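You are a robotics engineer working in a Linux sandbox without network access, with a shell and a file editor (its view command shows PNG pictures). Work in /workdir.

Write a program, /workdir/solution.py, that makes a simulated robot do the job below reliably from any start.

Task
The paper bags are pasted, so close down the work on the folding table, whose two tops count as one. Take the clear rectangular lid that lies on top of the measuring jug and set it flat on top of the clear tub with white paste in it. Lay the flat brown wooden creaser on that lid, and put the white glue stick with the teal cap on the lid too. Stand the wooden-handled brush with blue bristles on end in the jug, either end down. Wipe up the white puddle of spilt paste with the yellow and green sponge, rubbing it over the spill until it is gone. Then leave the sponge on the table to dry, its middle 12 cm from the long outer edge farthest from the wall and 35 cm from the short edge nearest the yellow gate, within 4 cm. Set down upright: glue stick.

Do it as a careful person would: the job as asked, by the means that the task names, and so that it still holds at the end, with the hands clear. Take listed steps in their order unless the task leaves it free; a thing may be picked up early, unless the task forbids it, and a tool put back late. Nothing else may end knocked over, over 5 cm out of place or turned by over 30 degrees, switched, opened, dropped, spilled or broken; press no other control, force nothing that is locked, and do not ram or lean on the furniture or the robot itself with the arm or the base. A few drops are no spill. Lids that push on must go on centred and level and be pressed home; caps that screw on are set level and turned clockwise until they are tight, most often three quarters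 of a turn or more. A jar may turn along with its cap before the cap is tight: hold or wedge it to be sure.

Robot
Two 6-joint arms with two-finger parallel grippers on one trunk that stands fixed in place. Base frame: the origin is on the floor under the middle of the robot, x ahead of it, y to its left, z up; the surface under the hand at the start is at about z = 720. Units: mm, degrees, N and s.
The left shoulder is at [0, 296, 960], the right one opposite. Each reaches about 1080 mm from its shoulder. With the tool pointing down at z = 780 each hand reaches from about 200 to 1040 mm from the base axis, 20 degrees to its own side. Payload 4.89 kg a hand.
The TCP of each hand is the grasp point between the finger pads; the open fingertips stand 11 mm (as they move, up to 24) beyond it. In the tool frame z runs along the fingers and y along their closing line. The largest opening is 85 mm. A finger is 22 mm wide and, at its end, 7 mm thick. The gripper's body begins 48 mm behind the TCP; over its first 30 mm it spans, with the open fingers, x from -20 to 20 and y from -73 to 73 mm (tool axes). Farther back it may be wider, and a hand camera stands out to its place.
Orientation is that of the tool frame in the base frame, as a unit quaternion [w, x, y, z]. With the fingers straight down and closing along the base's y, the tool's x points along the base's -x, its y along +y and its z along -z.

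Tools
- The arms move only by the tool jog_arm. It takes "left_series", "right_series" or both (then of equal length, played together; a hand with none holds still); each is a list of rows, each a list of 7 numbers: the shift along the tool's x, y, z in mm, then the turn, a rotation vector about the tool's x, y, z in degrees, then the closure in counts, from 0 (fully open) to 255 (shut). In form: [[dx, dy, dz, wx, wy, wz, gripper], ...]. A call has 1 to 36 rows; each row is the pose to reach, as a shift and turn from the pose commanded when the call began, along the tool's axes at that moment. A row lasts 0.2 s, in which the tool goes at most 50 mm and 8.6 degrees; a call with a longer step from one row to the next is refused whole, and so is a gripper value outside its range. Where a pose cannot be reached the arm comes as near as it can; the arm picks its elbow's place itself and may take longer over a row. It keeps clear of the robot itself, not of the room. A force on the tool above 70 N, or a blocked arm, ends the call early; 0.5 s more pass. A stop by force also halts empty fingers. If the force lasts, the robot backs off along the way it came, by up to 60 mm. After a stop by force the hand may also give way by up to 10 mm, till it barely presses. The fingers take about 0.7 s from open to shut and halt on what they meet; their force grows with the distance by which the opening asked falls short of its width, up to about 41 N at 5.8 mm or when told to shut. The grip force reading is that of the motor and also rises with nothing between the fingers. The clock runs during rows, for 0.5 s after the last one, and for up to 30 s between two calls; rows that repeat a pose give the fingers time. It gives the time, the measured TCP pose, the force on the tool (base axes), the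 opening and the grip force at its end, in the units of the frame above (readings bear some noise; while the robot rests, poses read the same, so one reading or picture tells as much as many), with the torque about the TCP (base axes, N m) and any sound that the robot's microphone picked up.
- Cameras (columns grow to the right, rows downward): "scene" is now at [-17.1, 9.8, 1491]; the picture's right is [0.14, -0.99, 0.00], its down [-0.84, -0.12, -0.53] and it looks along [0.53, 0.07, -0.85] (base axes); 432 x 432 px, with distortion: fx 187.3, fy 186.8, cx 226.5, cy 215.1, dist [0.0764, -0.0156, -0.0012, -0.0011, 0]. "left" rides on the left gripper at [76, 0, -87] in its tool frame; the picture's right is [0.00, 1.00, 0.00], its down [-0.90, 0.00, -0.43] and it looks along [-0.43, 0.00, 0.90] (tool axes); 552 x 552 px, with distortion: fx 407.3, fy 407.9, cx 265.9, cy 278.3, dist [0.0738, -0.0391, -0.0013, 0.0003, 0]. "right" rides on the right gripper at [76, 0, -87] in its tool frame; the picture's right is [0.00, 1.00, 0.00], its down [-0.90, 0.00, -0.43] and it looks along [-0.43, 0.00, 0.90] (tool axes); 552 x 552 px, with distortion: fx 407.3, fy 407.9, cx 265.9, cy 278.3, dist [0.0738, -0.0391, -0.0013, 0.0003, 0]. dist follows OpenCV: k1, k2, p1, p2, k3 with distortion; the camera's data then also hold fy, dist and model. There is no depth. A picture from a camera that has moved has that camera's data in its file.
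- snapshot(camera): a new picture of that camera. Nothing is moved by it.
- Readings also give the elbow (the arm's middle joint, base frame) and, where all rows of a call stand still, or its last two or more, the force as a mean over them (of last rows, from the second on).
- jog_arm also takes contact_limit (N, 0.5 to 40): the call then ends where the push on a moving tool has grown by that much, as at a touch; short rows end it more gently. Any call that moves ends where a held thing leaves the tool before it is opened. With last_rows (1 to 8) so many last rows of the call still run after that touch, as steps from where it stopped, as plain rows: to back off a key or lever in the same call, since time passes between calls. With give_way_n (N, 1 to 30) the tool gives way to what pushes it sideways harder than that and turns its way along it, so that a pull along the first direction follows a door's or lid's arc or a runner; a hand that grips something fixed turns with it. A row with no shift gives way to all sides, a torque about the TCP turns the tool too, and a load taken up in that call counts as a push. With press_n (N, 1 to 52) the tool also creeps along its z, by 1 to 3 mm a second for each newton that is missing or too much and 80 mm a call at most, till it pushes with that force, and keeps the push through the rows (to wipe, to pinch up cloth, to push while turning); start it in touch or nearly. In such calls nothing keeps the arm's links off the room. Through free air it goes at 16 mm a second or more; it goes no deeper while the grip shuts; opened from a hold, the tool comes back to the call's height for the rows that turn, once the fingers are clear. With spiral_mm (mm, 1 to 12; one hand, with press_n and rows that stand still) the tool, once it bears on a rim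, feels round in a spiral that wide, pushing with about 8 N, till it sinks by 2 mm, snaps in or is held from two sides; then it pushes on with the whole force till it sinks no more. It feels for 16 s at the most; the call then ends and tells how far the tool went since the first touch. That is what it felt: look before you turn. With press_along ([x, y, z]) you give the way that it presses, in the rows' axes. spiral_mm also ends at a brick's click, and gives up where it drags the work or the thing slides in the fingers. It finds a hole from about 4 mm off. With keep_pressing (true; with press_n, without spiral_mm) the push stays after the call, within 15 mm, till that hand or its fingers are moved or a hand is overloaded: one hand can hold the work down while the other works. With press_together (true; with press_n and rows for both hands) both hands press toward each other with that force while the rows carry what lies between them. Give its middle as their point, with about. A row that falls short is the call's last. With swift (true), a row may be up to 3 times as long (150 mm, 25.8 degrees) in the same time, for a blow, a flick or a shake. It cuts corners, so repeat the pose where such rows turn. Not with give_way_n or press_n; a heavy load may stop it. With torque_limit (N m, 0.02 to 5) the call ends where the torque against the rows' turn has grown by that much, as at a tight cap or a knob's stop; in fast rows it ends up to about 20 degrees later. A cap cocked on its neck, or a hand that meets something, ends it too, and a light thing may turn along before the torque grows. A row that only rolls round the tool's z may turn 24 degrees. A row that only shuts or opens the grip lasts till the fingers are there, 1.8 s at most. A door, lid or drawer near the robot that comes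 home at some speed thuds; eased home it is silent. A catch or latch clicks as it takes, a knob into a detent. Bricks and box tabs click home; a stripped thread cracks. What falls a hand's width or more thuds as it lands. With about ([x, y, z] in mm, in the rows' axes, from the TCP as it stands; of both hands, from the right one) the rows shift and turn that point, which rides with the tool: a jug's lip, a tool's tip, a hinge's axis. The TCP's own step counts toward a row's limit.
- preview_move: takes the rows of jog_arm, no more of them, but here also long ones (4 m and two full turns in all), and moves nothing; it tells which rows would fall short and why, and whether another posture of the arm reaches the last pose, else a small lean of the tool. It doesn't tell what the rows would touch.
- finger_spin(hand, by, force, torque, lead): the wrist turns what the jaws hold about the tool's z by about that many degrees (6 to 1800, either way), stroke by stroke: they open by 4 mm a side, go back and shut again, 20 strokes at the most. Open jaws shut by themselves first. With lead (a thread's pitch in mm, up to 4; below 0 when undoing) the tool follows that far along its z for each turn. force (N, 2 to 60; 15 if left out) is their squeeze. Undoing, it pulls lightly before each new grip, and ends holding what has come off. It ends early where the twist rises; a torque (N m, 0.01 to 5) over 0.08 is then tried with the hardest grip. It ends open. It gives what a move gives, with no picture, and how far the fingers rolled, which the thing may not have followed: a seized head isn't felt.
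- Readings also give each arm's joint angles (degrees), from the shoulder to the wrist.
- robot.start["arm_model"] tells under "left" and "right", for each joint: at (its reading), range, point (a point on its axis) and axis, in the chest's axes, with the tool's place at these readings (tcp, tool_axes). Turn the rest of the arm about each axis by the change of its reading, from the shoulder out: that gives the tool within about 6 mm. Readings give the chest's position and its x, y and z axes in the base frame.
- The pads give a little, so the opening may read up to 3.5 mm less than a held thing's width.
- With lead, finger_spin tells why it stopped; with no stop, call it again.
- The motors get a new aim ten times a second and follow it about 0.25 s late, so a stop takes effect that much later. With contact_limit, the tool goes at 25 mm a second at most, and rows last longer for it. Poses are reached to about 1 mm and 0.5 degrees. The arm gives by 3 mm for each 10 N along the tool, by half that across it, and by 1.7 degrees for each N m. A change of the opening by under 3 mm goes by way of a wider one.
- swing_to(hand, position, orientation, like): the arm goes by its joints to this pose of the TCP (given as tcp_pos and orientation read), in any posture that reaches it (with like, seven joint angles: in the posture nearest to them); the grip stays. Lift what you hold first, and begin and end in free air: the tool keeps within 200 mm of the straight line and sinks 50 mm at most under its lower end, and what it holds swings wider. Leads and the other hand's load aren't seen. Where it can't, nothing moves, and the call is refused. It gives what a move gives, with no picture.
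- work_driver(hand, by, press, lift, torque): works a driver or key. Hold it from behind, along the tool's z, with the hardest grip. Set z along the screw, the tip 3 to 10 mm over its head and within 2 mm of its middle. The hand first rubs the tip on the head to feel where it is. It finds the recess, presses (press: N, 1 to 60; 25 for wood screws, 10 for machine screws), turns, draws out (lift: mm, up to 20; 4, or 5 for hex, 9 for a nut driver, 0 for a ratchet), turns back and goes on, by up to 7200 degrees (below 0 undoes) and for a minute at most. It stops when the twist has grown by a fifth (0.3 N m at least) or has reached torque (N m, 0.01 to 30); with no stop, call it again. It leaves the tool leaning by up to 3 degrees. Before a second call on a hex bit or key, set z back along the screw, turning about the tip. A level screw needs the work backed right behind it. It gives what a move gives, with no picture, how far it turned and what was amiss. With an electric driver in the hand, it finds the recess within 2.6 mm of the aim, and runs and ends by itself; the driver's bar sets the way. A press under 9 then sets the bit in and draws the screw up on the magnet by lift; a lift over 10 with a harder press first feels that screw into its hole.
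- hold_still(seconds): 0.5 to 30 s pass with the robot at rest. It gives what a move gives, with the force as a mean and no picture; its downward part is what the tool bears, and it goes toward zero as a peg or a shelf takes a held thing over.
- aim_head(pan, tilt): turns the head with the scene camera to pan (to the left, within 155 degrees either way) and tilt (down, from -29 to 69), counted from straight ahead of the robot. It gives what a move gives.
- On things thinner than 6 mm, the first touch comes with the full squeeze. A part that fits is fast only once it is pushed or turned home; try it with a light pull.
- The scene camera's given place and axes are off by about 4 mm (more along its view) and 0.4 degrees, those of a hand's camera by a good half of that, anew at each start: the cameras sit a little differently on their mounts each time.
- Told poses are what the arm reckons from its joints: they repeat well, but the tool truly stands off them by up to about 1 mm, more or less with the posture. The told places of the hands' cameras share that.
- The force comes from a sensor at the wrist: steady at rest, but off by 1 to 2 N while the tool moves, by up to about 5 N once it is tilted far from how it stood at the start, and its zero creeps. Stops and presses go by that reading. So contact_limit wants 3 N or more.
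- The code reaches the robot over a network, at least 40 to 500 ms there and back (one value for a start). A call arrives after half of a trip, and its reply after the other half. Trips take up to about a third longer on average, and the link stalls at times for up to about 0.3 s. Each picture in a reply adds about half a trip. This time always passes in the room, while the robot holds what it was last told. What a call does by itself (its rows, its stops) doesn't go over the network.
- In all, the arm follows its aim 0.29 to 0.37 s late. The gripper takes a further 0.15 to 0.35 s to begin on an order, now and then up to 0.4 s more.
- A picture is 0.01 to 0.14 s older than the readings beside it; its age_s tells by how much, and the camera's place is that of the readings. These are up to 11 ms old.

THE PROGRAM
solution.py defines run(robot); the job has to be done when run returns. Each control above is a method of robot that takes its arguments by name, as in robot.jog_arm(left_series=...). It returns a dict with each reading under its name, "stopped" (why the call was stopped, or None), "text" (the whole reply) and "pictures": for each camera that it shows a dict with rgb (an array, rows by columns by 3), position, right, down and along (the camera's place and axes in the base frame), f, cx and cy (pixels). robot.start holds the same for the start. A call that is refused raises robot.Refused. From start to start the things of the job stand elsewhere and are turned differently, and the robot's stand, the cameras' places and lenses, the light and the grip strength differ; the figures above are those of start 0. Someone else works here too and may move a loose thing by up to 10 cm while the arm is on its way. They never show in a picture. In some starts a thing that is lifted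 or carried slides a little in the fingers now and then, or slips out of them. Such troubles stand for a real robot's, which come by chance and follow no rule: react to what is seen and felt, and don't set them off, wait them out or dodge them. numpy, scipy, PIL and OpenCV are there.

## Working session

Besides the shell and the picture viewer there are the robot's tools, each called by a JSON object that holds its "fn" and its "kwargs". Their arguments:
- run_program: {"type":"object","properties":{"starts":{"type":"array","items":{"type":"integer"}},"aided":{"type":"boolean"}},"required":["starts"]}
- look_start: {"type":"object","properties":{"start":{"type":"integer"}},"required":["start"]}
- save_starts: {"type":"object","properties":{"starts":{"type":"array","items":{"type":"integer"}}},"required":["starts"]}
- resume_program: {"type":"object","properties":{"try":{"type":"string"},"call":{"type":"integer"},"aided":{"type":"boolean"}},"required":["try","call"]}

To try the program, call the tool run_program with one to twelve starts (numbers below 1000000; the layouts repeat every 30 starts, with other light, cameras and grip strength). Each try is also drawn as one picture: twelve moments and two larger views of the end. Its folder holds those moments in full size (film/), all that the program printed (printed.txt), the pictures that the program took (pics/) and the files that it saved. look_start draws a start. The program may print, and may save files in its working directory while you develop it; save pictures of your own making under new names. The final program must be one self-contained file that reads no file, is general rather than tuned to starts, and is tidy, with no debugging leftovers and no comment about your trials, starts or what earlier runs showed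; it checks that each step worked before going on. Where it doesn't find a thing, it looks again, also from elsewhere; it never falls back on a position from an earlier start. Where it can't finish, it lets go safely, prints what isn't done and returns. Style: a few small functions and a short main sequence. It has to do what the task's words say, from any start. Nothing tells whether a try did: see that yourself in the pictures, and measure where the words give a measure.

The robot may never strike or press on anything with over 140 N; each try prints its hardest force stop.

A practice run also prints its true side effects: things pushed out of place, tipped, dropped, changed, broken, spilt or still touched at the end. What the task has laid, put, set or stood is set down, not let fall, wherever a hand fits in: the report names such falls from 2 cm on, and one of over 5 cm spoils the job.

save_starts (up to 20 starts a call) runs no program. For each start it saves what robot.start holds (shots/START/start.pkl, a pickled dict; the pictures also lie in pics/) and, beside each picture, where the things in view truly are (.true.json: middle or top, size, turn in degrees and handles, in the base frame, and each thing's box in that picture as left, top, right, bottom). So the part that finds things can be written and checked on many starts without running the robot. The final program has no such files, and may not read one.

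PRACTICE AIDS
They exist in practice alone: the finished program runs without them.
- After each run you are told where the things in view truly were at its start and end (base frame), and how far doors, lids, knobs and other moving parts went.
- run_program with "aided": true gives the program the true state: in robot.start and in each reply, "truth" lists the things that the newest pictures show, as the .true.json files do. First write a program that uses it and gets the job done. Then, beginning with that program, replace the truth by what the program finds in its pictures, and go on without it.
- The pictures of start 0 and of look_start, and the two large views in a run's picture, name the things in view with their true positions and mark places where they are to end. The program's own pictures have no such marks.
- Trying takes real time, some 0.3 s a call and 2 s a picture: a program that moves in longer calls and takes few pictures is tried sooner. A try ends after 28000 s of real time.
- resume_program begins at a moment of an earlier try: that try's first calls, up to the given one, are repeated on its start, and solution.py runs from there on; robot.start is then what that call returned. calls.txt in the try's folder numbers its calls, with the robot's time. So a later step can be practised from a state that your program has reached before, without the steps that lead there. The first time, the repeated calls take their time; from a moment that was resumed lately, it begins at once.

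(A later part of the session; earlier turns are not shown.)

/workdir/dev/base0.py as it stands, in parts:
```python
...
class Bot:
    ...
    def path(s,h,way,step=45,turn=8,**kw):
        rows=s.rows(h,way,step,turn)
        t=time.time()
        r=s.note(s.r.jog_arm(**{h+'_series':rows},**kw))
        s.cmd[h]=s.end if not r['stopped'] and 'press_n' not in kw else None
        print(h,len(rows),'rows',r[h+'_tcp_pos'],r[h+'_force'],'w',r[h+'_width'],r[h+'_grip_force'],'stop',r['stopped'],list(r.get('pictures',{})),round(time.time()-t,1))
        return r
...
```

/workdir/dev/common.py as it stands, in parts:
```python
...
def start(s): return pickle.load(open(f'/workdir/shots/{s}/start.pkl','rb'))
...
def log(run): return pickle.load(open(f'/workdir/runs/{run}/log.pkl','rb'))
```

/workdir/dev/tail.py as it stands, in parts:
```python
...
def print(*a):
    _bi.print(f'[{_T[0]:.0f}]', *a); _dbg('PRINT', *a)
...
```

```bash
cd /workdir && cat dev/tail.py; cat dev/mk.sh; cat dev/common.py
```

```text
# ---- practice logging only ----
import pickle as _pk, time as _tm, traceback as _tb, builtins as _bi
_LOG, _T = [], [0.0]
def _dbg(*a):
    with open('debug.txt', 'a') as f: _bi.print(f'[{_T[0]:.0f}]', *a, file=f)
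def print(*a):
    _bi.print(f'[{_T[0]:.0f}]', *a); _dbg('PRINT', *a)
def _r(x): return np.round(x, 1).tolist()
_jog = Arm.jog
def _jog2(self, rows, **o):
    st = _jog(self, rows, **o); _T[0] = self.readings['time']; _N[0] += 1
    _dbg(f'    #{_N[0]} {self.side[0]} {len(rows)} rows {o or ""} ->', _r(self.pose()), 'F', self.read('force'), 'w', self.read('width'), self.read('grip_force'), (st or '')[:110], self.readings.pop('sound', '') or '')
    return st
Arm.jog = _jog2
_N = [0]
def _view2(self):
    r = self.robot.snapshot(camera=self.side); _N[0] += 1
    pic = r['pictures'][self.side]
    who = [f.name for f in _tb.extract_stack()[:-1] if f.name not in ('<lambda>', '<listcomp>')][-3:]
    _LOG.append(dict(tag=f'{_T[0]:.0f}s ' + '/'.join(who[-2:]), side=self.side, pose=self.pose(), width=self.read('width'), pic=pic, truth=r.get('truth')))
    _dbg(f'  PIC {len(_LOG) - 1} #{_N[0]}', '/'.join(who), *[f"| {t['name']} {t.get('centre')} {t.get('yaw')} {t.get('tilt')}" for t in r.get('truth', []) if 'centre' in t])
    corners = [list(product(*box.T)) for box in hand_boxes(self.read("width"))[:4]]
    return View(pic, placed(self.pose(), np.reshape(corners, (2, -1, 3))))
Arm.view = _view2
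def _wrapm(cls, name, say):
    f = getattr(cls, name)
    def g(self, *a, **k):
        out = f(self, *a, **k); _dbg(name, say(self, out, *a, **k)); return out
    setattr(cls, name, g)
_wrapm(Bench, 'spot', lambda b, out, n, *a: f"{n} " + (f"form{FORMS[n].index(b.seen[n].form)} score {b.seen[n].score:.2f} {_r(b.seen[n].pose)}" if out else 'NONE'))
def _st(b, out, n, view):
    _, form, pose = b.seen[n]; y = np.array([pose[3]])
    fs = list(match_rings(view, form, pose[2], flat(pose), 9, y, 0.0) if form.rings else match_blobs(view, form, pose[2], y, 0.01))
    return f"{n} {out} " + str([(round(float(s.score), 2), round(float(abs(flat(s.pose - pose))), 1)) for s in sorted(fs, key=lambda s: -s.score)[:2]])
_wrapm(Bench, 'still_there', _st)
_wrapm(Bench, 'stains', lambda b, out, *a: f"{len(out)} mm2 at {np.round(out.mean()) if len(out) else ''}")
_wrapm(Handler, 'plan_grip', lambda b, p, n, *a: f"{n} {p.arm.side} cost {p.cost:.0f} {_r(p.pose)} gaps {np.round(b.gaps(b.obstacles(n), p.pose, b.seen[n].form.opening))}")
_wrapm(Arm, 'feel_down', lambda a, out, *k: out if out is None else round(out, 1))
_run = run
def run(robot):
    t0 = _tm.process_time()
    try:
        _run(robot)
    except Exception:
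        print(_tb.format_exc()[-900:])
    finally:
        _dbg('cpu', round(_tm.process_time() - t0)); _pk.dump(_LOG, open('log.pkl', 'wb'))
cd /workdir && cat dev/sol.py dev/tail.py > solution.py && python -c "import solution"
import pickle, json, numpy as np, cv2, glob, os
def start(s): return pickle.load(open(f'/workdir/shots/{s}/start.pkl','rb'))
def truth(s):
    t={}
    for c in ['scene','left','right']:
        for th in json.load(open(f'/workdir/shots/{s}/pics/000_{c}.true.json'))['things']:
            t.setdefault(th['name'],th)
    return t
def load(png):
    d=json.load(open(png[:-4]+'.json'))
    for k in ('position','right','down','along','dist'): d[k]=np.array(d[k],float)
    d['rgb']=cv2.imread(png)[:,:,::-1].copy(); return d
def project(pic,P):
    d=np.asarray(P,float)-pic['position']; z=np.maximum(d@pic['along'],1e-3)
    x=d@pic['right']/z; y=d@pic['down']/z; r2=np.minimum(x*x+y*y,2.5)
    k1,k2,p1,p2,k3=pic['dist']; g=1+r2*(k1+r2*(k2+r2*k3))
    return np.stack([pic['f']*(x*g+2*p1*x*y+p2*(r2+2*x*x))+pic['cx'],pic['fy']*(y*g+p1*(r2+2*y*y)+2*p2*x*y)+pic['cy']],-1)
def ortho(pic,z,x0,x1,y0,y1,res=1.):
    X,Y=np.meshgrid(np.arange(x1,x0,-res),np.arange(y1,y0,-res),indexing='ij')
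    uv=project(pic,np.stack([X,Y,np.full_like(X,z)],-1)).astype(np.float32)
    return cv2.remap(pic['rgb'],uv[...,0],uv[...,1],cv2.INTER_LINEAR)
def log(run): return pickle.load(open(f'/workdir/runs/{run}/log.pkl','rb'))
```

```bash
cd /workdir && sed -n 900,960p dev/sol.py; sed -n 150,330p runs/010_start0/debug.txt | cut -c1-260; cat runs/010_start0/printed.txt
```

```text
    ("brush in the jug", brush_is_in, stand_brush),
    ("spill wiped and sponge laid out", sponge_is_laid, wipe_up),
)


def ensure(bench, is_done, do):
    """Tries a step until its check passes."""
    for tried in range(TRIES + 1):
        try:
            bench.let_go()
            if is_done(bench):
                return
            if tried < TRIES:
                do(bench)
        except (Mishap, bench.robot.Refused) as mishap:
            print("Trying again:", mishap)
    raise Stuck("it did not work in several tries")


def run(robot):
    bench = Handler(robot)
    bench.wiped = False
    bench.take_stock()
    for title, is_done, do in STEPS:
        try:
            ensure(bench, is_done, do)
        except Stuck as reason:
            print(f"Not done: {title} ({reason})")
    bench.let_go()
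    for arm in bench.arms:
        arm.park()
[213] spot jug form0 score 3.07 [589.2, -366.5, 720.0, 0.8, 0.0]
[216]     #93 r 10 rows  -> [607.6, -101.2, 978.3, 18.0, -13.4] F [0.1, 0.1, 0.4] w 85.2 0.0  
[216]   PIC 28 #94 find/close_up/look
[216] spot brush form0 score 3.84 [578.4, -206.8, 720.0, 44.0, 0.0]
[219]     #95 r 6 rows  -> [632.4, -198.9, 977.9, 8.5, -12.8] F [1.1, -0.3, 0.8] w 85.2 0.0  
[219]   PIC 29 #96 find/close_up/look
[219] spot brush form0 score 4.26 [577.9, -206.4, 720.0, 44.0, 0.0]
[219] plan_grip brush right cost 951 [641.2, -145.2, 747.3, 44.0, -30.0] gaps [ 46.  40.  68.  63.  80. 161.  48.]
[223]     #97 r 12 rows  -> [640.2, -145.1, 796.6, 44.1, -30.1] F [1.7, -0.2, 0.9] w 44.4 0.0  
[223]   PIC 30 #98 stand_brush/pick/approach
[223] still_there brush True [(3.56, 2.9)]
[227]     #99 r 10 rows {'contact_limit': 4} -> [641.9, -144.9, 744.3, 44.0, -30.1] F [1.3, 0.2, 1.8] w 44.4 0.1 stopped in row 9 (right hand): the force on the tool changed by as much as was asked; the commanded pose now l 
[227] feel_down -0.7
[228]     #100 r 2 rows  -> [642.1, -144.8, 746.3, 44.0, -30.0] F [1.2, 0.4, 0.7] w 44.4 0.1  
[230]     #101 r 2 rows  -> [642.1, -145.4, 746.4, 44.1, -30.1] F [1.2, -0.2, 0.6] w 17.5 40.0  
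[235]     #102 r 18 rows  -> [681.2, -364.8, 922.5, 0.9, -29.7] F [1.4, -0.5, 1.1] w 17.5 40.9  
[235]   PIC 31 #103 stand_brush/lower/approach
[235] still_there jug False [(-0.68, 1.3)]
[237]     #104 r 7 rows  -> [643.5, -366.0, 1053.4, 0.3, -13.1] F [1.2, 0.0, 0.9] w 17.5 41.3  
[237]   PIC 32 #105 find/close_up/look
[237] spot jug NONE
[240]     #106 r 7 rows  -> [643.5, -375.2, 1158.3, -8.7, -13.0] F [0.6, 0.0, 0.5] w 17.5 40.6  
[240]   PIC 33 #107 approach/find/look
[240] spot jug NONE
[244]     #108 l 11 rows  -> [573.4, 156.7, 1127.6, -13.7, -13.3] F [-0.5, 0.8, 0.6] w 85.2 0.0  
[244]   PIC 34 #109 find/survey/look
[247]     #110 l 9 rows  -> [781.2, 300.4, 1135.2, 1.2, -6.8] F [-0.2, 0.5, -0.1] w 85.2 0.1  
[247]   PIC 35 #111 find/survey/look
[247] spot jug form0 score 1.16 [616.5, 77.5, 720.0, 2.5, 0.0]
[251]     #112 l 12 rows  -> [420.4, 459.7, 1080.0, 0.1, -0.2] F [-0.6, -0.5, 0.5] w 85.2 0.0  
[256]     #113 r 19 rows  -> [670.6, 78.7, 1052.7, 0.9, -12.9] F [0.2, -0.1, 0.2] w 17.5 41.3  
[256]   PIC 36 #114 find/close_up/look
[256] spot jug NONE
[259]     #115 l 13 rows  -> [607.5, 133.8, 1123.9, -17.7, -9.8] F [-12.8, 9.4, 2.0] w 84.7 0.2  
[259] PRINT Trying again: the arm did not get where it was sent
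[263]     #116 r 17 rows  -> [641.0, -144.6, 775.7, 43.7, -30.0] F [1.5, -0.7, 0.7] w 17.5 40.5  
[266]     #117 r 15 rows {'contact_limit': 4} -> [642.6, -145.0, 746.3, 44.2, -30.4] F [1.7, -0.5, 1.6] w 17.5 40.4 stopped in row 9 (right hand): the force on the tool changed by as much as was asked; the commanded pose now l 
[266] feel_down -0.1
[268]     #118 r 2 rows  -> [642.6, -145.0, 746.3, 44.2, -30.4] F [1.4, 0.2, 1.2] w 44.4 0.1  
[270]     #119 r 3 rows  -> [659.8, -127.6, 789.7, 44.2, -30.4] F [1.4, -0.3, 0.8] w 44.4 0.1  
[274]     #120 r 17 rows  -> [420.3, -461.2, 1077.9, 0.3, -0.1] F [-0.2, 0.4, 0.5] w 84.7 0.0  
[276]     #121 l 6 rows  -> [671.0, 61.9, 1050.6, -18.1, -14.1] F [0.3, 0.0, -0.2] w 85.2 0.1  
[276]   PIC 37 #122 find/close_up/look
[276] spot jug form0 score 1.12 [626.1, 73.0, 720.0, 0.7, 0.0]
[279]     #123 l 10 rows  -> [577.4, -204.8, 992.0, -41.2, -0.9] F [-0.4, 0.2, 0.0] w 85.2 0.1  
[279]   PIC 38 #124 find/close_up/look
[279] spot brush form0 score 4.43 [578.4, -205.3, 720.0, 44.0, 0.0]
[279] plan_grip brush right cost 2103 [641.7, -144.2, 747.3, 44.0, -30.0] gaps [ 45.  40.  43.  62.  79. 161.  18.]
[285]     #125 l 19 rows  -> [417.1, 459.4, 1080.1, 0.2, -0.1] F [-0.4, -0.4, -0.2] w 85.2 0.0  
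[289]     #126 r 15 rows  -> [644.3, -146.0, 798.0, 44.0, -30.0] F [1.3, 0.1, 1.1] w 43.9 0.0  
[289]   PIC 39 #127 stand_brush/pick/approach
[289] still_there brush True [(1.35, 2.6)]
[293]     #128 r 11 rows {'contact_limit': 4} -> [641.1, -144.3, 744.3, 44.0, -30.0] F [1.2, 0.1, 1.8] w 43.9 0.3 stopped in row 10 (right hand): the force on the tool changed by as much as was asked; the commanded pose now  
[293] feel_down -0.7
[294]     #129 r 2 rows  -> [641.2, -144.2, 746.6, 44.0, -29.9] F [1.6, 0.1, 0.4] w 43.9 0.2  
[296]     #130 r 2 rows  -> [641.2, -144.2, 746.5, 44.0, -30.0] F [1.7, -0.1, 0.4] w 17.5 40.6  
[301]     #131 r 19 rows  -> [687.5, 55.8, 922.6, 0.4, -29.7] F [1.5, -0.1, 0.9] w 17.5 40.8  
[301] PRINT Trying again: the arm did not get where it was sent
[306]     #132 r 17 rows  -> [640.8, -144.0, 776.4, 44.2, -30.0] F [1.2, 0.1, 0.7] w 17.5 41.2  
[309]     #133 r 15 rows {'contact_limit': 4} -> [641.2, -145.0, 746.4, 44.2, -30.1] F [1.7, -0.1, 1.8] w 17.5 40.6 stopped in row 9 (right hand): the force on the tool changed by as much as was asked; the commanded pose now l 
[309] feel_down -0.1
[310]     #134 r 2 rows  -> [641.1, -145.0, 746.5, 44.2, -30.1] F [1.5, 0.1, 1.0] w 44.4 0.2  
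[312]     #135 r 3 rows  -> [659.4, -127.2, 789.8, 43.6, -30.3] F [1.0, 0.0, 0.7] w 44.4 0.0  
[315]     #136 r 13 rows  -> [640.9, 81.4, 1060.1, 31.3, -7.0] F [0.5, 0.2, 0.7] w 85.2 0.0  
[315]   PIC 40 #137 find/close_up/look
[315] spot jug form0 score 1.43 [619.3, 60.9, 720.0, -1.2, 0.0]
[319]     #138 r 10 rows  -> [631.4, -197.8, 977.3, 8.3, -12.7] F [1.1, 0.9, 0.7] w 85.2 0.1  
[319]   PIC 41 #139 find/close_up/look
[319] spot brush form0 score 2.80 [578.3, -207.4, 720.0, 44.0, 0.0]
[319] plan_grip brush right cost 1556 [641.6, -146.3, 747.3, 44.0, -30.0] gaps [ 46.  41.  39.  63.  81. 162.  14.]
[323]     #140 r 12 rows  -> [640.7, -146.0, 797.0, 44.0, -30.1] F [1.5, -0.2, 1.1] w 44.4 0.1  
[323]   PIC 42 #141 stand_brush/pick/approach
[323] still_there brush True [(3.46, 2.9)]
[327]     #142 r 10 rows {'contact_limit': 4} -> [641.4, -146.8, 744.0, 44.0, -30.0] F [1.1, 0.1, 2.0] w 44.4 0.0 stopped in row 10 (right hand): the force on the tool changed by as much as was asked; the commanded pose now  
[327] feel_down -1.0
[329]     #143 r 2 rows  -> [641.3, -145.7, 746.7, 44.0, -30.0] F [1.6, 0.2, 0.7] w 44.4 0.0  
[331]     #144 r 2 rows  -> [641.3, -145.7, 746.7, 44.0, -30.0] F [1.5, -0.1, 0.5] w 17.5 40.7  
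[336]     #145 r 19 rows  -> [667.6, 58.8, 921.2, 13.7, -29.7] F [1.7, -0.3, 1.0] w 17.5 41.3  
[336] PRINT Trying again: the arm did not get where it was sent
[340]     #146 r 17 rows  -> [640.5, -145.5, 777.3, 44.1, -30.5] F [1.8, 0.1, 0.8] w 17.5 40.7  
[343]     #147 r 15 rows {'contact_limit': 4} -> [641.6, -145.9, 746.4, 44.1, -30.2] F [1.6, -0.3, 2.3] w 17.5 40.6 stopped in row 9 (right hand): the force on the tool changed by as much as was asked; the commanded pose now l 
[343] feel_down -0.3
[345]     #148 r 2 rows  -> [641.5, -145.9, 746.5, 44.0, -29.8] F [1.5, 0.2, 0.9] w 44.4 0.1  
[346]     #149 r 3 rows  -> [659.7, -129.3, 789.7, 44.0, -29.9] F [1.1, -0.3, 0.2] w 44.4 0.0  
[350]     #150 r 12 rows  -> [634.6, 70.3, 1059.5, 30.1, -6.8] F [0.8, 0.0, 0.9] w 85.2 0.0  
[350]   PIC 43 #151 find/close_up/look
[350] spot jug form0 score 1.66 [636.8, 61.5, 720.0, 0.2, 0.0]
[353]     #152 r 10 rows  -> [633.3, -199.2, 977.6, 8.7, -13.3] F [0.7, 0.3, 0.5] w 85.2 0.1  
[353]   PIC 44 #153 find/close_up/look
[353] spot brush form0 score 4.69 [578.4, -207.1, 720.0, 44.0, 0.0]
[353] plan_grip brush right cost 2785 [641.7, -146.0, 747.3, 44.0, -30.0] gaps [ 46.  41.  35.  63.  81. 162.   7.]
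[357]     #154 r 12 rows  -> [642.1, -145.1, 798.5, 43.7, -29.9] F [1.6, 0.4, 1.2] w 44.4 0.1  
[357]   PIC 45 #155 stand_brush/pick/approach
[357] still_there brush True [(3.34, 2.6)]
[362]     #156 r 11 rows {'contact_limit': 4} -> [641.4, -146.1, 744.3, 44.2, -29.9] F [1.0, -0.5, 1.8] w 44.4 0.4 stopped in row 9 (right hand): the force on the tool changed by as much as was asked; the commanded pose now l 
[362] feel_down -0.7
[363]     #157 r 2 rows  -> [641.8, -146.1, 746.6, 44.2, -29.8] F [1.4, 0.0, 0.4] w 44.4 0.1  
[365]     #158 r 2 rows  -> [641.7, -146.1, 746.5, 44.3, -29.9] F [1.4, 0.0, 0.7] w 17.5 41.2  
[369]     #159 r 20 rows  -> [668.3, 56.0, 921.3, 15.2, -29.8] F [1.6, 0.0, 1.0] w 17.5 40.9  
[369] PRINT Trying again: the arm did not get where it was sent
[373]     #160 r 17 rows  -> [642.0, -147.5, 778.1, 44.2, -29.9] F [1.2, 0.0, 0.1] w 17.5 40.5  
[376]     #161 r 15 rows {'contact_limit': 4} -> [641.5, -145.9, 746.6, 44.3, -29.9] F [1.4, -0.1, 1.4] w 17.5 41.0 stopped in row 9 (right hand): the force on the tool changed by as much as was asked; the commanded pose now l 
[376] feel_down 0.1
[378]     #162 r 2 rows  -> [641.5, -145.9, 746.6, 44.3, -29.9] F [1.6, 0.1, 0.9] w 44.4 0.1  
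[380]     #163 r 3 rows  -> [659.2, -128.9, 789.8, 44.3, -29.9] F [1.3, -0.2, 0.9] w 44.4 0.0  
[383]     #164 r 12 rows  -> [652.0, 72.1, 1058.9, 29.6, -6.9] F [0.0, -0.3, 0.3] w 85.2 0.0  
[383]   PIC 46 #165 find/close_up/look
[383] spot jug form0 score 1.08 [644.6, 62.7, 720.0, 6.2, 0.0]
[386]     #166 r 10 rows  -> [633.3, -199.3, 977.8, 8.3, -13.1] F [0.7, 0.5, 1.1] w 85.2 0.0  
[386]   PIC 47 #167 find/close_up/look
[386] spot brush form0 score 4.88 [578.5, -207.0, 720.0, 44.0, 0.0]
[386] plan_grip brush right cost 3416 [641.8, -145.9, 747.3, 44.0, -30.0] gaps [ 46.  41.  35.  63.  81. 162.   5.]
[390]     #168 r 12 rows  -> [642.1, -146.2, 797.6, 44.3, -29.9] F [1.7, -0.3, 0.8] w 44.4 0.1  
[390]   PIC 48 #169 stand_brush/pick/approach
[390] still_there brush True [(3.51, 3.1)]
[394]     #170 r 11 rows {'contact_limit': 4} -> [641.7, -146.0, 744.2, 43.8, -29.9] F [1.2, 0.0, 1.7] w 44.4 0.1 stopped in row 11 (right hand): the force on the tool changed by as much as was asked; the commanded pose now  
[394] feel_down -0.8
[396]     #171 r 2 rows  -> [641.7, -146.0, 746.2, 43.8, -29.9] F [1.2, 0.2, 0.6] w 44.4 0.0  
[398]     #172 r 2 rows  -> [641.7, -145.9, 746.2, 43.8, -29.9] F [1.7, 0.3, 0.6] w 17.5 40.9  
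[402]     #173 r 21 rows  -> [642.4, 72.7, 921.7, 36.1, -29.9] F [1.4, 0.7, 0.3] w 17.5 41.3  
[402] PRINT Trying again: the arm did not get where it was sent
[406]     #174 r 17 rows  -> [641.9, -146.9, 777.2, 43.9, -30.1] F [1.4, 0.2, 0.9] w 17.5 40.8  
[409]     #175 r 15 rows {'contact_limit': 4} -> [641.9, -145.6, 746.3, 43.8, -30.1] F [1.9, 0.2, 1.8] w 17.5 40.9 stopped in row 9 (right hand): the force on the tool changed by as much as was asked; the commanded pose now l 
[409] feel_down 0.1
[411]     #176 r 2 rows  -> [641.8, -145.7, 746.4, 43.8, -29.6] F [1.5, -0.2, 1.4] w 44.4 0.0  
[413]     #177 r 4 rows  -> [660.1, -128.7, 790.0, 43.8, -29.7] F [1.2, 0.2, 0.7] w 44.4 0.0  
[416]     #178 r 12 rows  -> [660.7, 72.6, 1059.7, 29.2, -7.0] F [0.7, 0.6, 0.0] w 84.7 0.1  
[416]   PIC 49 #179 find/close_up/look
[416] spot jug form0 score 1.32 [643.9, 62.9, 720.0, 3.3, 0.0]
[416] PRINT Not done: brush in the jug (it did not work in several tries)
[420]     #180 r 16 rows  -> [420.9, -460.8, 1079.6, 0.1, 0.1] F [0.4, -0.2, 0.8] w 84.7 0.0  
[424]     #181 l 15 rows  -> [425.2, -36.8, 978.1, -38.1, -13.0] F [-0.9, 0.1, 0.5] w 85.2 0.1  
[424]   PIC 50 #182 find/close_up/look
[424] spot sponge form0 score 3.97 [382.0, -3.0, 720.0, 80.0, 0.0]
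[426]     #183 l 4 rows  -> [425.2, -36.8, 978.0, -38.1, -13.0] F [-0.8, 0.2, 0.2] w 85.2 0.0  
[426]   PIC 51 #184 find/close_up/look
[426] spot sponge form0 score 4.05 [382.2, -3.1, 720.0, 80.0, 0.0]
[426] plan_grip sponge left cost 83 [382.2, -3.1, 754.2, -100.0, 0.0] gaps [ 86.  80. 111. 170. 120. 142.  77.]
[431]     #185 l 15 rows  -> [382.6, -2.0, 804.8, 259.9, -0.2] F [-0.7, 0.0, 0.3] w 85.2 0.2  
[431] PRINT Trying again: the arm did not get where it was sent
[436]     #186 l 26 rows  -> [397.5, -16.5, 975.8, 146.1, -5.2] F [-1.1, 0.2, 0.0] w 85.2 0.0  
[436] PRINT Trying again: row 1 steps farther than a row can; nothing moved
[437]     #187 l 24 rows  -> [397.1, -17.4, 975.9, 146.3, -5.2] F [-0.9, -0.1, -0.1] w 85.2 0.1  
[437] PRINT solution.py", line 560, in look
    arm.travel(arm.viewpoint(xy, max(height, FREE_AIR + 105), yaw))
    ~~~~~~~~~~^^^^^^^^^^^^^^^^^^^^^^^^^^^^^^^^^^^^^^^^^^^^^^^^^^^^^
  File "solution.py", line 457, in travel
    self.go(*above, pose, step=30 if self.load else 45)
    ~~~~~~~^^^^^^^^^^^^^^^^^^^^^^^^^^^^^^^^^^^^^^^^^^^^
  File "solution.py", line 451, in go
    if self.move(*poses, step=step) or np.linalg.norm(self.pose() - poses[-1]) > 10:
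       ~~~~~~~~~^^^^^^^^^^^^^^^^^^^
  File "solution.py", line 440, in move
    turns = Rotation.from_matrix([frame.T @ axes(p) * [-1, 1, -1] for p in part]).as_rotvec(degrees=True)
            ~~~~~~~~~~~~~~~~~~~~^^^^^^^^^^^^^^^^^^^^^^^^^^^^^^^^^^^^^^^^^^^^^^^^^
  File "scipy/spatial/transform/_rotation.pyx", line 1128, in scipy.spatial.transform._rotation.Rotation.from_matrix
ValueError: Expected `matrix` to have shape (3, 3) or (N, 3, 3), got (0,)

[437] cpu 30
[135] Trying again: it slipped out of the fingers
[208] Trying again: the fingers missed the brush
[259] Trying again: the arm did not get where it was sent
[301] Trying again: the arm did not get where it was sent
[336] Trying again: the arm did not get where it was sent
[369] Trying again: the arm did not get where it was sent
[402] Trying again: the arm did not get where it was sent
[416] Not done: brush in the jug (it did not work in several tries)
[431] Trying again: the arm did not get where it was sent
[436] Trying again: row 1 steps farther than a row can; nothing moved
[437] solution.py", line 560, in look
    arm.travel(arm.viewpoint(xy, max(height, FREE_AIR + 105), yaw))
    ~~~~~~~~~~^^^^^^^^^^^^^^^^^^^^^^^^^^^^^^^^^^^^^^^^^^^^^^^^^^^^^
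  File "solution.py", line 457, in travel
    self.go(*above, pose, step=30 if self.load else 45)
    ~~~~~~~^^^^^^^^^^^^^^^^^^^^^^^^^^^^^^^^^^^^^^^^^^^^
  File "solution.py", line 451, in go
    if self.move(*poses, step=step) or np.linalg.norm(self.pose() - poses[-1]) > 10:
       ~~~~~~~~~^^^^^^^^^^^^^^^^^^^
  File "solution.py", line 440, in move
    turns = Rotation.from_matrix([frame.T @ axes(p) * [-1, 1, -1] for p in part]).as_rotvec(degrees=True)
            ~~~~~~~~~~~~~~~~~~~~^^^^^^^^^^^^^^^^^^^^^^^^^^^^^^^^^^^^^^^^^^^^^^^^^
  File "scipy/spatial/transform/_rotation.pyx", line 1128, in scipy.spatial.transform._rotation.Rotation.from_matrix
ValueError: Expected `matrix` to have shape (3, 3) or (N, 3, 3), got (0,)
```

```bash
cd /workdir && sed -n 1,150p runs/010_start0/debug.txt | cut -c1-220; cat dev/show.py
```

```text
[3]     #1 l 12 rows  -> [419.4, 459.8, 1079.7, 0.0, 0.0] F [-0.1, -0.2, -0.2] w 85.2 0.0  
[5]     #2 r 5 rows  -> [574.9, -301.7, 1127.6, -1.8, -13.0] F [1.0, 0.2, 0.7] w 85.2 0.1  
[5]   PIC 0 #3 take_stock/survey/look
[8]     #4 r 9 rows  -> [700.2, -106.6, 1134.5, 15.1, -6.9] F [0.3, 0.5, 0.5] w 85.2 0.0  
[8]   PIC 1 #5 take_stock/survey/look
[12]     #6 r 14 rows  -> [421.1, -461.4, 1080.5, 0.1, -0.2] F [0.3, -0.1, 0.6] w 85.2 0.0  
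[15]     #7 l 11 rows  -> [573.2, 156.5, 1128.0, -13.7, -13.0] F [0.0, 0.7, 0.1] w 85.2 0.0  
[15]   PIC 2 #8 take_stock/survey/look
[18]     #9 l 9 rows  -> [781.4, 300.9, 1133.5, 1.1, -7.0] F [-0.4, 0.3, -0.3] w 85.2 0.1  
[18]   PIC 3 #10 take_stock/survey/look
[18] spot table form0 score 1.86 [457.6, -302.6, 720.0, -0.8, 0.0]
[18] spot tub form0 score 2.06 [643.8, 64.9, 720.0, 7.1, 0.0]
[18] spot lid form0 score 1.74 [590.6, -367.7, 865.0, 66.9, 0.0]
[18] spot creaser form0 score 5.52 [625.6, 225.4, 720.0, 66.0, 0.0]
[18] spot glue stick form0 score 8.30 [852.5, 256.5, 720.0, 0.0, 0.0]
[18] spot brush form0 score 3.54 [554.3, -119.1, 720.0, 32.0, 0.0]
[18] spot sponge form0 score 4.63 [382.5, -3.1, 720.0, 80.0, 0.0]
[31]     #11 l 10 rows  -> [694.9, 45.7, 979.4, -20.0, -12.8] F [-0.2, 0.1, 0.1] w 85.2 0.0  
[31]   PIC 4 #12 find/close_up/look
[31] spot tub form0 score 2.08 [643.5, 66.4, 720.0, 7.1, 0.0]
[31] spot lid NONE
[36]     #13 l 15 rows  -> [420.2, 459.1, 1082.1, 0.0, 0.0] F [-0.3, 0.1, -0.1] w 85.2 0.0  
[39]     #14 r 9 rows  -> [644.3, -375.3, 1060.3, -8.9, -12.8] F [0.8, 0.1, 0.9] w 85.2 0.1  
[39]   PIC 5 #15 find/close_up/look
[39] spot lid form0 score 1.80 [590.0, -366.0, 865.0, 66.6, 0.0]
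[39] plan_grip lid right cost 930 [530.3, -340.2, 892.6, -113.4, 0.0] gaps [ inf  10.  inf  inf 138.  inf  19.]
[45]     #16 r 18 rows  -> [529.8, -340.8, 943.1, -113.4, -0.0] F [0.0, -0.3, 0.5] w 25.7 0.1  
[45]   PIC 6 #17 put/pick/approach
[45] still_there lid True [(1.49, 2.8)]
[49]     #18 r 10 rows {'contact_limit': 4} -> [530.0, -340.5, 891.7, -113.4, 0.1] F [0.0, 0.6, 1.7] w 25.7 0.2 stopped in row 9 (right hand): the force on the tool changed by as much as was asked; the commanded pose now
[49] feel_down -0.4
[51]     #19 r 2 rows  -> [530.0, -340.5, 891.7, -113.4, -0.0] F [-0.1, 0.5, 1.5] w 25.7 0.0  
[52]     #20 r 2 rows  -> [530.2, -340.5, 892.1, -113.4, -0.0] F [0.4, 0.0, 0.9] w 2.4 34.9  
[58]     #21 r 24 rows  -> [650.5, 2.8, 844.6, 7.2, -0.3] F [0.4, -0.2, 0.5] w 2.4 34.8  
[58]   PIC 7 #22 put/lower/approach
[58] still_there tub True [(1.73, 1.2), (0.63, 7.9)]
[62]     #23 r 15 rows {'contact_limit': 4} -> [652.4, 1.6, 800.5, 7.2, 0.0] F [0.4, -0.1, 1.0] w 2.4 34.7 stopped in row 10 (right hand): the force on the tool changed by as much as was asked; the commanded pose now  
[62] feel_down -0.1
[64]     #24 r 2 rows  -> [652.4, 1.6, 800.5, 7.2, 0.0] F [0.1, -0.4, 0.3] w 25.9 0.0  
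[66]     #25 r 3 rows  -> [652.0, 1.5, 850.0, 7.2, 0.0] F [-0.1, -0.2, 0.0] w 25.9 0.0  
[68]     #26 r 2 rows  -> [652.0, 1.4, 849.9, 7.2, 0.0] F [0.0, 0.2, 0.5] w 50.9 0.0  
[70]     #27 r 9 rows  -> [666.4, 79.7, 984.7, 29.7, -6.7] F [0.1, 0.4, 0.6] w 84.7 0.1  
[70]   PIC 8 #28 find/close_up/look
[70] spot tub form0 score 1.64 [644.5, 64.4, 720.0, 7.3, 0.0]
[70] spot lid form0 score 1.68 [639.5, 63.5, 773.0, 7.1, 0.0]
[73]     #29 r 4 rows  -> [667.7, 78.2, 984.6, 29.2, -7.2] F [0.4, 0.4, 0.7] w 84.7 0.0  
[73]   PIC 9 #30 find/close_up/look
[73] spot tub form0 score 1.66 [644.3, 64.3, 720.0, 7.2, 0.0]
[73] spot lid form0 score 1.69 [639.1, 63.3, 773.0, 7.1, 0.0]
[73] spot creaser form0 score 8.10 [626.5, 225.0, 720.0, 66.0, 0.0]
[78]     #31 r 17 rows  -> [421.2, -461.0, 1079.7, 0.3, 0.1] F [0.4, 0.5, 0.8] w 84.7 0.0  
[82]     #32 l 12 rows  -> [680.2, 218.8, 977.2, -6.0, -13.1] F [-0.2, 0.8, 0.5] w 85.2 0.0  
[82]   PIC 10 #33 find/close_up/look
[82] spot creaser form0 score 5.98 [626.2, 226.2, 720.0, 66.0, 0.0]
[82] plan_grip creaser left cost 1319 [621.1, 212.1, 737.7, 66.0, 0.0] gaps [ 26.  23.  inf 112. 140. 142. 130.]
[87]     #34 l 17 rows  -> [621.4, 212.3, 788.5, 65.9, 0.0] F [-0.8, 0.2, 0.4] w 85.2 0.0  
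[87]   PIC 11 #35 put/pick/approach
[87] still_there creaser True [(6.93, 2.4)]
[91]     #36 l 11 rows {'contact_limit': 4} -> [621.3, 212.4, 731.1, 65.9, 0.0] F [-0.3, 0.1, 1.0] w 85.2 0.4 stopped in row 9 (left hand): the force on the tool changed by as much as was asked; the commanded pose now li
[91] feel_down -0.2
[92]     #37 l 2 rows  -> [621.2, 212.1, 737.3, 65.9, -0.2] F [-0.2, -0.3, 0.2] w 85.2 0.1  
[95]     #38 l 2 rows  -> [621.4, 212.0, 737.8, 65.9, -0.3] F [-0.5, -0.3, 0.4] w 66.7 40.2  
[99]     #39 l 16 rows  -> [656.0, 64.5, 837.8, 7.5, 0.2] F [-0.3, -0.1, 0.3] w 66.7 40.7  
[99]   PIC 12 #40 put/lower/approach
[99] still_there tub False [(0.83, 13.9), (0.6, 8.4)]
[102]     #41 l 9 rows  -> [698.8, 71.1, 978.3, 7.0, -13.0] F [-0.4, 0.1, -0.1] w 66.7 40.8  
[102]   PIC 13 #42 find/close_up/look
[102] spot tub form0 score 1.65 [643.7, 64.8, 720.0, 7.2, 0.0]
[106]     #43 l 12 rows  -> [655.5, 64.9, 839.6, 7.1, 0.0] F [-0.5, 0.0, 0.0] w 66.7 40.4  
[110]     #44 l 15 rows {'contact_limit': 4} -> [655.6, 65.1, 793.9, 7.1, -0.1] F [-0.8, -0.5, 1.1] w 66.7 40.9 stopped in row 9 (left hand): the force on the tool changed by as much as was asked; the commanded pose now 
[110] feel_down -0.3
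[111]     #45 l 2 rows  -> [655.6, 65.1, 794.0, 7.1, -0.1] F [-0.5, 0.0, 0.4] w 85.2 0.0  
[113]     #46 l 3 rows  -> [655.5, 65.3, 843.8, 7.1, -0.1] F [-0.3, -0.5, 0.5] w 85.2 0.0  
[116]     #47 l 10 rows  -> [694.8, 46.4, 977.7, -19.9, -13.1] F [-0.5, 0.2, 0.4] w 85.2 0.1  
[116]   PIC 14 #48 find/close_up/look
[116] spot tub form0 score 1.71 [644.5, 68.0, 720.0, 7.3, 0.0]
[116] spot lid form0 score 1.63 [638.4, 64.8, 773.0, 7.0, 0.0]
[116] spot creaser form0 score 4.57 [671.4, 66.2, 776.5, 6.0, 0.0]
[118]     #49 l 4 rows  -> [696.1, 49.5, 978.9, -19.3, -13.0] F [-0.1, 0.3, 0.0] w 85.2 0.1  
[118]   PIC 15 #50 find/close_up/look
[118] spot tub form0 score 1.69 [643.3, 65.8, 720.0, 7.2, 0.0]
[118] spot lid form0 score 1.61 [638.0, 64.6, 773.0, 7.0, 0.0]
[118] spot glue stick NONE
[122]     #51 l 9 rows  -> [845.9, 256.6, 1018.1, -2.5, -1.0] F [-0.5, -0.4, 0.3] w 85.2 0.0  
[122]   PIC 16 #52 find/close_up/look
[122] spot glue stick form0 score 5.80 [852.1, 256.9, 720.0, 0.0, 0.0]
[122] plan_grip glue stick left cost 1286 [852.1, 256.9, 802.7, -30.0, 0.0] gaps [110. 105.  inf 144.  inf  inf  22.]
[126]     #53 l 9 rows  -> [852.3, 256.6, 852.1, -30.0, 0.0] F [0.0, -0.1, 0.2] w 55.2 0.0  
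[126]   PIC 17 #54 put/pick/approach
[126] still_there glue stick True [(3.22, 1.7)]
[130]     #55 l 7 rows {'contact_limit': 4} -> [852.3, 257.4, 803.6, -30.0, 0.0] F [-0.3, -0.1, 0.3] w 55.2 0.1  
[130] feel_down None
[132]     #56 l 2 rows  -> [852.3, 257.3, 803.6, -30.0, 0.0] F [-0.5, -0.2, 0.4] w 24.7 41.0  
[135]     #57 l 20 rows  -> [755.4, 184.5, 901.4, -27.1, 0.0] F [0.5, 1.1, -1.5] w 0.0 33.1 stopped in row 13 (left hand): the held thing left the tool; the commanded pose is now the measured one 
[135] PRINT Trying again: it slipped out of the fingers
[137]     #58 l 2 rows  -> [756.2, 184.2, 903.6, -27.2, 0.1] F [-0.1, -0.5, -0.3] w 24.7 0.0  
[139]     #59 l 8 rows  -> [693.5, 46.8, 978.2, -20.3, -12.9] F [0.0, 0.3, 0.1] w 85.2 0.1  
[139]   PIC 18 #60 find/close_up/look
[139] spot tub form0 score 1.68 [643.6, 66.0, 720.0, 7.1, 0.0]
[139] spot lid form0 score 1.62 [638.3, 64.9, 773.0, 7.1, 0.0]
[139] spot glue stick form1 score 4.83 [782.0, 241.4, 720.0, 186.0, 0.0]
[143]     #61 l 9 rows  -> [836.0, 239.0, 977.3, -3.4, -13.3] F [0.0, -0.3, 0.2] w 85.2 0.1  
[143]   PIC 19 #62 find/close_up/look
[143] spot glue stick form1 score 3.31 [780.5, 240.7, 720.0, 186.0, 0.0]
[143] plan_grip glue stick right cost 1517 [746.4, 237.1, 747.6, 186.0, -45.0] gaps [25. 22. inf 58. inf inf 49.]
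[148]     #63 l 14 rows  -> [418.8, 460.0, 1077.1, 0.1, 0.2] F [0.2, 0.2, 0.2] w 85.2 0.1  
[153]     #64 r 24 rows  -> [709.0, 157.4, 986.9, 164.2, -39.6] F [-1.7, -1.9, -0.7] w 54.7 0.1  
[156]     #65 r 8 rows  -> [746.6, 237.3, 798.0, 186.4, -45.2] F [-2.2, -2.9, -0.7] w 54.7 0.2  
[156]   PIC 20 #66 put/pick/approach
[156] still_there glue stick True [(6.08, 3.8), (0.24, 65.5)]
[160]     #67 r 7 rows {'contact_limit': 4} -> [746.3, 236.8, 747.6, 185.8, -45.2] F [-2.6, -3.0, -0.4] w 54.7 0.1  
[160] feel_down None
[161]     #68 r 2 rows  -> [746.2, 236.8, 747.6, 185.8, -45.2] F [-2.4, -2.7, 0.0] w 25.2 41.3  
[167]     #69 r 21 rows  -> [588.1, 81.1, 898.7, 97.2, -45.1] F [0.5, -1.0, -1.0] w 24.7 41.3  
[167]   PIC 21 #70 put/lower/approach
[167] still_there tub False [(0.85, 2.7), (0.44, 3.9)]
[170]     #71 r 10 rows  -> [637.6, 120.8, 978.1, 97.2, -13.2] F [0.3, -0.2, -0.3] w 24.7 40.3  
[170]   PIC 22 #72 find/close_up/look
[170] spot tub form0 score 1.30 [647.4, 65.3, 720.0, 7.1, 0.0]
[174]     #73 r 13 rows  -> [591.0, 79.4, 896.4, 97.3, -44.9] F [0.2, -0.7, -0.7] w 24.7 40.7  
[178]     #74 r 14 rows  -> [598.6, 19.2, 885.0, 97.0, 44.9] F [-0.6, -2.7, 0.4] w 24.7 40.9  
[180]     #75 r 15 rows {'contact_limit': 4} -> [599.1, 18.9, 864.3, 97.1, 45.4] F [-1.0, -2.7, 2.0] w 24.7 40.8 stopped in row 5 (right hand): the force on the tool changed by as much as was asked; the commanded pose no
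[180] feel_down 5.0
[182]     #76 r 2 rows  -> [599.1, 18.9, 864.4, 97.1, 45.4] F [-0.4, -3.0, 1.0] w 55.2 0.2  
[183]     #77 r 3 rows  -> [603.1, -15.9, 899.4, 97.1, 45.4] F [-0.6, -2.7, 0.8] w 55.2 0.1  
[185]     #78 r 2 rows  -> [602.9, -15.8, 899.4, 97.0, 45.4] F [-0.8, -3.1, 0.3] w 80.4 0.0  
[189]     #79 r 16 rows  -> [671.8, 79.1, 984.0, 29.4, -7.6] F [0.1, 0.2, 0.3] w 85.2 0.1  
[189]   PIC 23 #80 find/close_up/look
[189] spot tub form0 score 1.68 [644.7, 64.4, 720.0, 7.2, 0.0]
[189] spot lid form0 score 1.63 [639.6, 63.5, 773.0, 7.1, 0.0]
[189] spot glue stick form0 score 2.75 [595.3, 35.6, 776.5, 0.0, 0.0]
[194]     #81 r 14 rows  -> [644.4, -375.3, 1051.5, -8.3, -12.9] F [0.5, 0.2, 0.8] w 85.2 0.1  
[194]   PIC 24 #82 find/close_up/look
[194] spot jug form0 score 2.93 [589.1, -366.3, 720.0, -0.0, 0.0]
[197]     #83 r 10 rows  -> [607.6, -101.4, 977.7, 17.6, -12.7] F [0.7, 0.6, 1.0] w 85.2 0.0  
[197]   PIC 25 #84 find/close_up/look
[197] spot brush form0 score 3.72 [555.9, -118.4, 720.0, 32.0, 0.0]
[197] plan_grip brush right cost 1594 [614.5, -81.8, 747.0, 32.0, -15.0] gaps [ 15.   9. 111.  31.  28. 102.  91.]
[200]     #85 r 8 rows  -> [613.7, -82.7, 797.1, 31.9, -15.3] F [0.8, 0.3, 1.0] w 44.4 0.1  
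[200]   PIC 26 #86 stand_brush/pick/approach
[200] still_there brush True [(3.97, 1.5)]
[205]     #87 r 11 rows {'contact_limit': 4} -> [614.4, -82.1, 743.8, 32.2, -14.9] F [0.7, 0.3, 1.6] w 44.9 0.2 stopped in row 11 (right hand): the force on the tool changed by as much as was asked; the commanded pose no
[205] feel_down -0.8
[206]     #88 r 2 rows  -> [614.5, -81.9, 745.9, 32.2, -14.9] F [1.0, 0.3, 0.4] w 44.4 0.0  
[208]     #89 r 2 rows  -> [614.5, -81.9, 745.9, 32.2, -14.9] F [0.9, 0.4, 0.6] w 0.0 30.0  
[208] PRINT Trying again: the fingers missed the brush
[209]     #90 r 2 rows  -> [614.7, -82.0, 746.3, 32.2, -14.9] F [1.0, 0.3, 0.5] w 24.7 0.1  
[213]     #91 r 15 rows  -> [643.1, -374.4, 1053.6, -8.8, -12.8] F [0.5, 0.5, 0.5] w 85.2 0.0  
[213]   PIC 27 #92 find/close_up/look
[213] spot jug form0 score 3.07 [589.2, -366.5, 720.0, 0.8, 0.0]
from common import *
import sys
run,cols,size=sys.argv[1],int(sys.argv[2]),int(sys.argv[3]); sel=sys.argv[4:]
L=log(run); ims=[]
for i,e in enumerate(L):
    if sel and not any((s==str(i)) or (not s.isdigit() and s in e['tag']) for s in sel): continue
    im=cv2.resize(e['pic']['rgb'][:,:,::-1],(size,size),interpolation=cv2.INTER_AREA if size<552 else cv2.INTER_CUBIC).copy()
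    cv2.putText(im,f"{i} {e['tag']} {e['side'][0]}",(4,16),0,0.5,(0,255,255),1); ims.append(im)
while len(ims)%cols: ims.append(np.zeros_like(ims[0]))
cv2.imwrite('/workdir/dev/a.png',np.vstack([np.hstack(ims[i:i+cols]) for i in range(0,len(ims),cols)]))
```

```bash
cd /workdir && ls runs/010_start0 runs/010_start0/film; tail -12 runs/010_start0/calls.txt | cut -c1-600; python - <<'E'
import sys; sys.path.insert(0,'dev')
from common import *
s=start(0)
import pprint; pprint.pprint(s['arm_model'])
E
```

```text
runs/010_start0:
calls.txt
debug.txt
film
film.png
log.pkl
pics
printed.txt
solution.py

runs/010_start0/film:
00_0s.png
01_31s.png
02_51s.png
03_78s.png
04_106s.png
05_126s.png
06_161s.png
07_194s.png
08_244s.png
09_306s.png
10_362s.png
11_437s.png
176 411.1 s jog_arm
177 412.7 s jog_arm
178 415.9 s jog_arm
179 416.1 s snapshot
180 420.5 s jog_arm
181 424.3 s jog_arm
182 424.7 s snapshot
183 426.5 s jog_arm
184 426.7 s snapshot
185 430.8 s jog_arm
186 435.6 s jog_arm
187 437.1 s jog_arm
{'left': {'at': [25.61, 3.56, 0.0, 81.45, 85.02, 89.97, 25.63],
          'axis': [[0.0, 0.0, -1.0],
                   [0.4322, 0.9018, 0.0],
                   [0.0, 0.0, 0.0],
                   [0.4322, 0.9018, 0.0],
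                   [-0.4322, -0.9018, 0.0],
                   [0.9018, -0.4322, 0.0002],
                   [0.0001, 0.0005, 1.0]],
          'point': [[60.0, 420.0, 0.0],
                    [0.4, 295.6, 0.0],
                    [0.4, 295.6, 0.0],
                    [80.7, 402.3, 424.2],
                    [432.9, 233.5, 458.3],
                    [378.0, 119.0, 458.3],
                    [468.2, 75.7, 358.3]],
          'range': [[-170.0, 170.0],
                    [-95.0, 112.0],
                    [0.0, 0.0],
                    [2.0, 164.0],
                    [-66.0, 273.0],
                    [-170.0, 170.0],
                    [-175.0, 175.0]],
          'slides': [False, False, False, False, False, False, False],
          'tcp': [468.2, 75.6, 216.3],
          'tool_axes': [[-1.0, -0.0004, 0.0001],
                        [-0.0004, 1.0, -0.0005],
                        [-0.0001, -0.0005, -1.0]]},
 'right': {'at': [3.34, -6.29, 0.0, 99.73, 93.46, 89.96, 3.37],
           'axis': [[0.0, 0.0, 1.0],
                    [-0.0582, 0.9983, 0.0],
                    [0.0, 0.0, 0.0],
                    [-0.0582, 0.9983, 0.0],
                    [0.0582, -0.9983, 0.0],
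                    [-0.9983, -0.0582, -0.0002],
                    [0.0002, 0.0008, -1.0]],
           'point': [[60.0, -420.0, 0.0],
                     [52.0, -282.2, 0.0],
                     [52.0, -282.2, 0.0],
                     [13.1, -415.7, 422.4],
                     [403.7, -393.0, 398.9],
                     [396.4, -266.2, 398.9],
                     [496.2, -260.3, 298.9]],
           'range': [[-170.0, 170.0],
                     [-95.0, 112.0],
                     [0.0, 0.0],
                     [2.0, 164.0],
                     [-66.0, 273.0],
                     [-170.0, 170.0],
                     [-175.0, 175.0]],
           'slides': [False, False, False, False, False, False, False],
           'tcp': [496.2, -260.2, 156.9],
           'tool_axes': [[-1.0, 0.0006, -0.0002],
                         [0.0006, 1.0, 0.0008],
                         [0.0002, 0.0008, -1.0]]}}
```

```bash
cd /workdir && cat dev/t7.py; python - <<'E'
import sys; sys.path.insert(0,'dev')
from common import *
L=log('009_start0')
for i,e in enumerate(L): print(i,e['tag'],e['side'],np.round(e['pose']),e['width'])
E
python dev/show.py 010_start0 3 552 7 12 21 22 31 32
```

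```text
from common import *
import sol
from sol import *
np.set_printoptions(suppress=True,linewidth=200)
class Rb:
    def __init__(s,d): s.start=d
def ev(e):
    corners = [list(product(*box.T)) for box in hand_boxes(e['width'])[:4]]
    return View(e['pic'], placed(e['pose'], np.reshape(corners, (2, -1, 3))))
N={'tub':'paste tub','lid':'tub lid','creaser':'wooden creaser','glue stick':'glue stick','brush':'paste brush','sponge':'sponge'}
if __name__=='__main__':
  for s in range(12):
    t=truth(s); b=Handler(Rb(start(s))); views=[ev(e) for e in log(f'008_start{s}')[:5]]
    out=[]
    for n in ['table','tub','lid','creaser','glue stick','brush','sponge']:
        ok=b.spot(n,views,FORMS[n][0].levels[:1])
        if not ok: out.append(f'{n} NONE'); continue
        S=b.seen[n]
        c=flat(np.array(t[N[n]]['centre'])) if n!='table' else flat(np.array(t['folding table']['top']))-427-600j+125+150j
        out.append(f"{n[:3]} f{FORMS[n].index(S.form)} {S.score:.1f} e{abs(flat(S.pose)-c):.0f}")
    for v in views: b.spot_white(v)
    tb=flat(np.array(t['folding table']['top']))
    print(s,' | '.join(out),'spill',None if b.spill is None else (np.round(b.spill.mean()-tb),len(b.spill)*9),len(b.paper))
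0 lid right [ 614. -314. 1070.   67.  -13.] 85.2
1 lid pre right [ 534. -339.  952.   67.    0.] 25.7
2 lid held right [ 533. -339.  892.   67.   -0.] 2.4
3 lid over tub right [636. 133. 899.   7.   0.] 2.4
4 lid down right [638. 133. 800.   7.  -0.] 2.4
5 lid on tub right [701.  75. 955.   7. -13.] 85.2
6 creaser left [680. 220. 903.  -6. -13.] 85.2
7 creaser pre left [616. 212. 808.  66.  -0.] 85.2
8 creaser down left [617. 211. 738.  65.   0.] 85.2
9 creaser held left [616. 211. 837.  66.   0.] 66.5
10 creaser over lid left [599.  63. 845.   7.  -0.] 65.5
11 creaser placed left [598.  63. 896.   7.   0.] 79.9
12 glue left [877. 260. 953.  -2.  -3.] 85.2
13 glue pre left [854. 260. 873.  -2.   0.] 85.2
14 glue down left [854. 260. 803.  -2.   0.] 85.2
15 glue held left [854. 260. 903.  -1.   0.] 24.7
16 glue over lid left [697.  74. 889. -18.  -0.] 24.7
17 glue placed left [749.  56. 975. -18. -13.] 85.2
18 jug right [ 646. -370. 1043.   -9.  -13.] 85.2
19 brush right [ 608. -100.  954.   19.  -13.] 85.2
20 brush pre right [632. -69. 827.  32. -30.] 40.1
21 brush held right [631. -70. 927.  32. -30.] 17.5
22 brush over jug right [ 570. -361. 1085.   -9.   60.] 17.5
23 brush down right [ 571. -361.  915.   -9.   60.] 17.5
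24 brush leant right [ 630. -370.  914.   -8.   42.] 17.5
25 brush placed right [ 646. -372. 1044.   -8.  -13.] 85.2
26 puddle left [528. 191. 898. -11. -13.] 85.2
27 sponge left [429. -36. 914. -38. -13.] 85.2
28 sponge pre left [ 385.   -2.  833. -101.   -0.] 85.2
29 sponge held left [ 384.   -2.  812. -101.    0.] 49.9
30 wiped left [475. 291. 885.  -0. -10.] 49.9
31 wiped left [474. 291. 885.   0. -10.] 49.9
32 wiped left [474. 291. 885.   0. -10.] 49.9
33 sponge placed left [ 495. -136.  952.  -41.  -13.] 85.2
34 puddle after left [529. 191. 898. -11. -13.] 85.2
```

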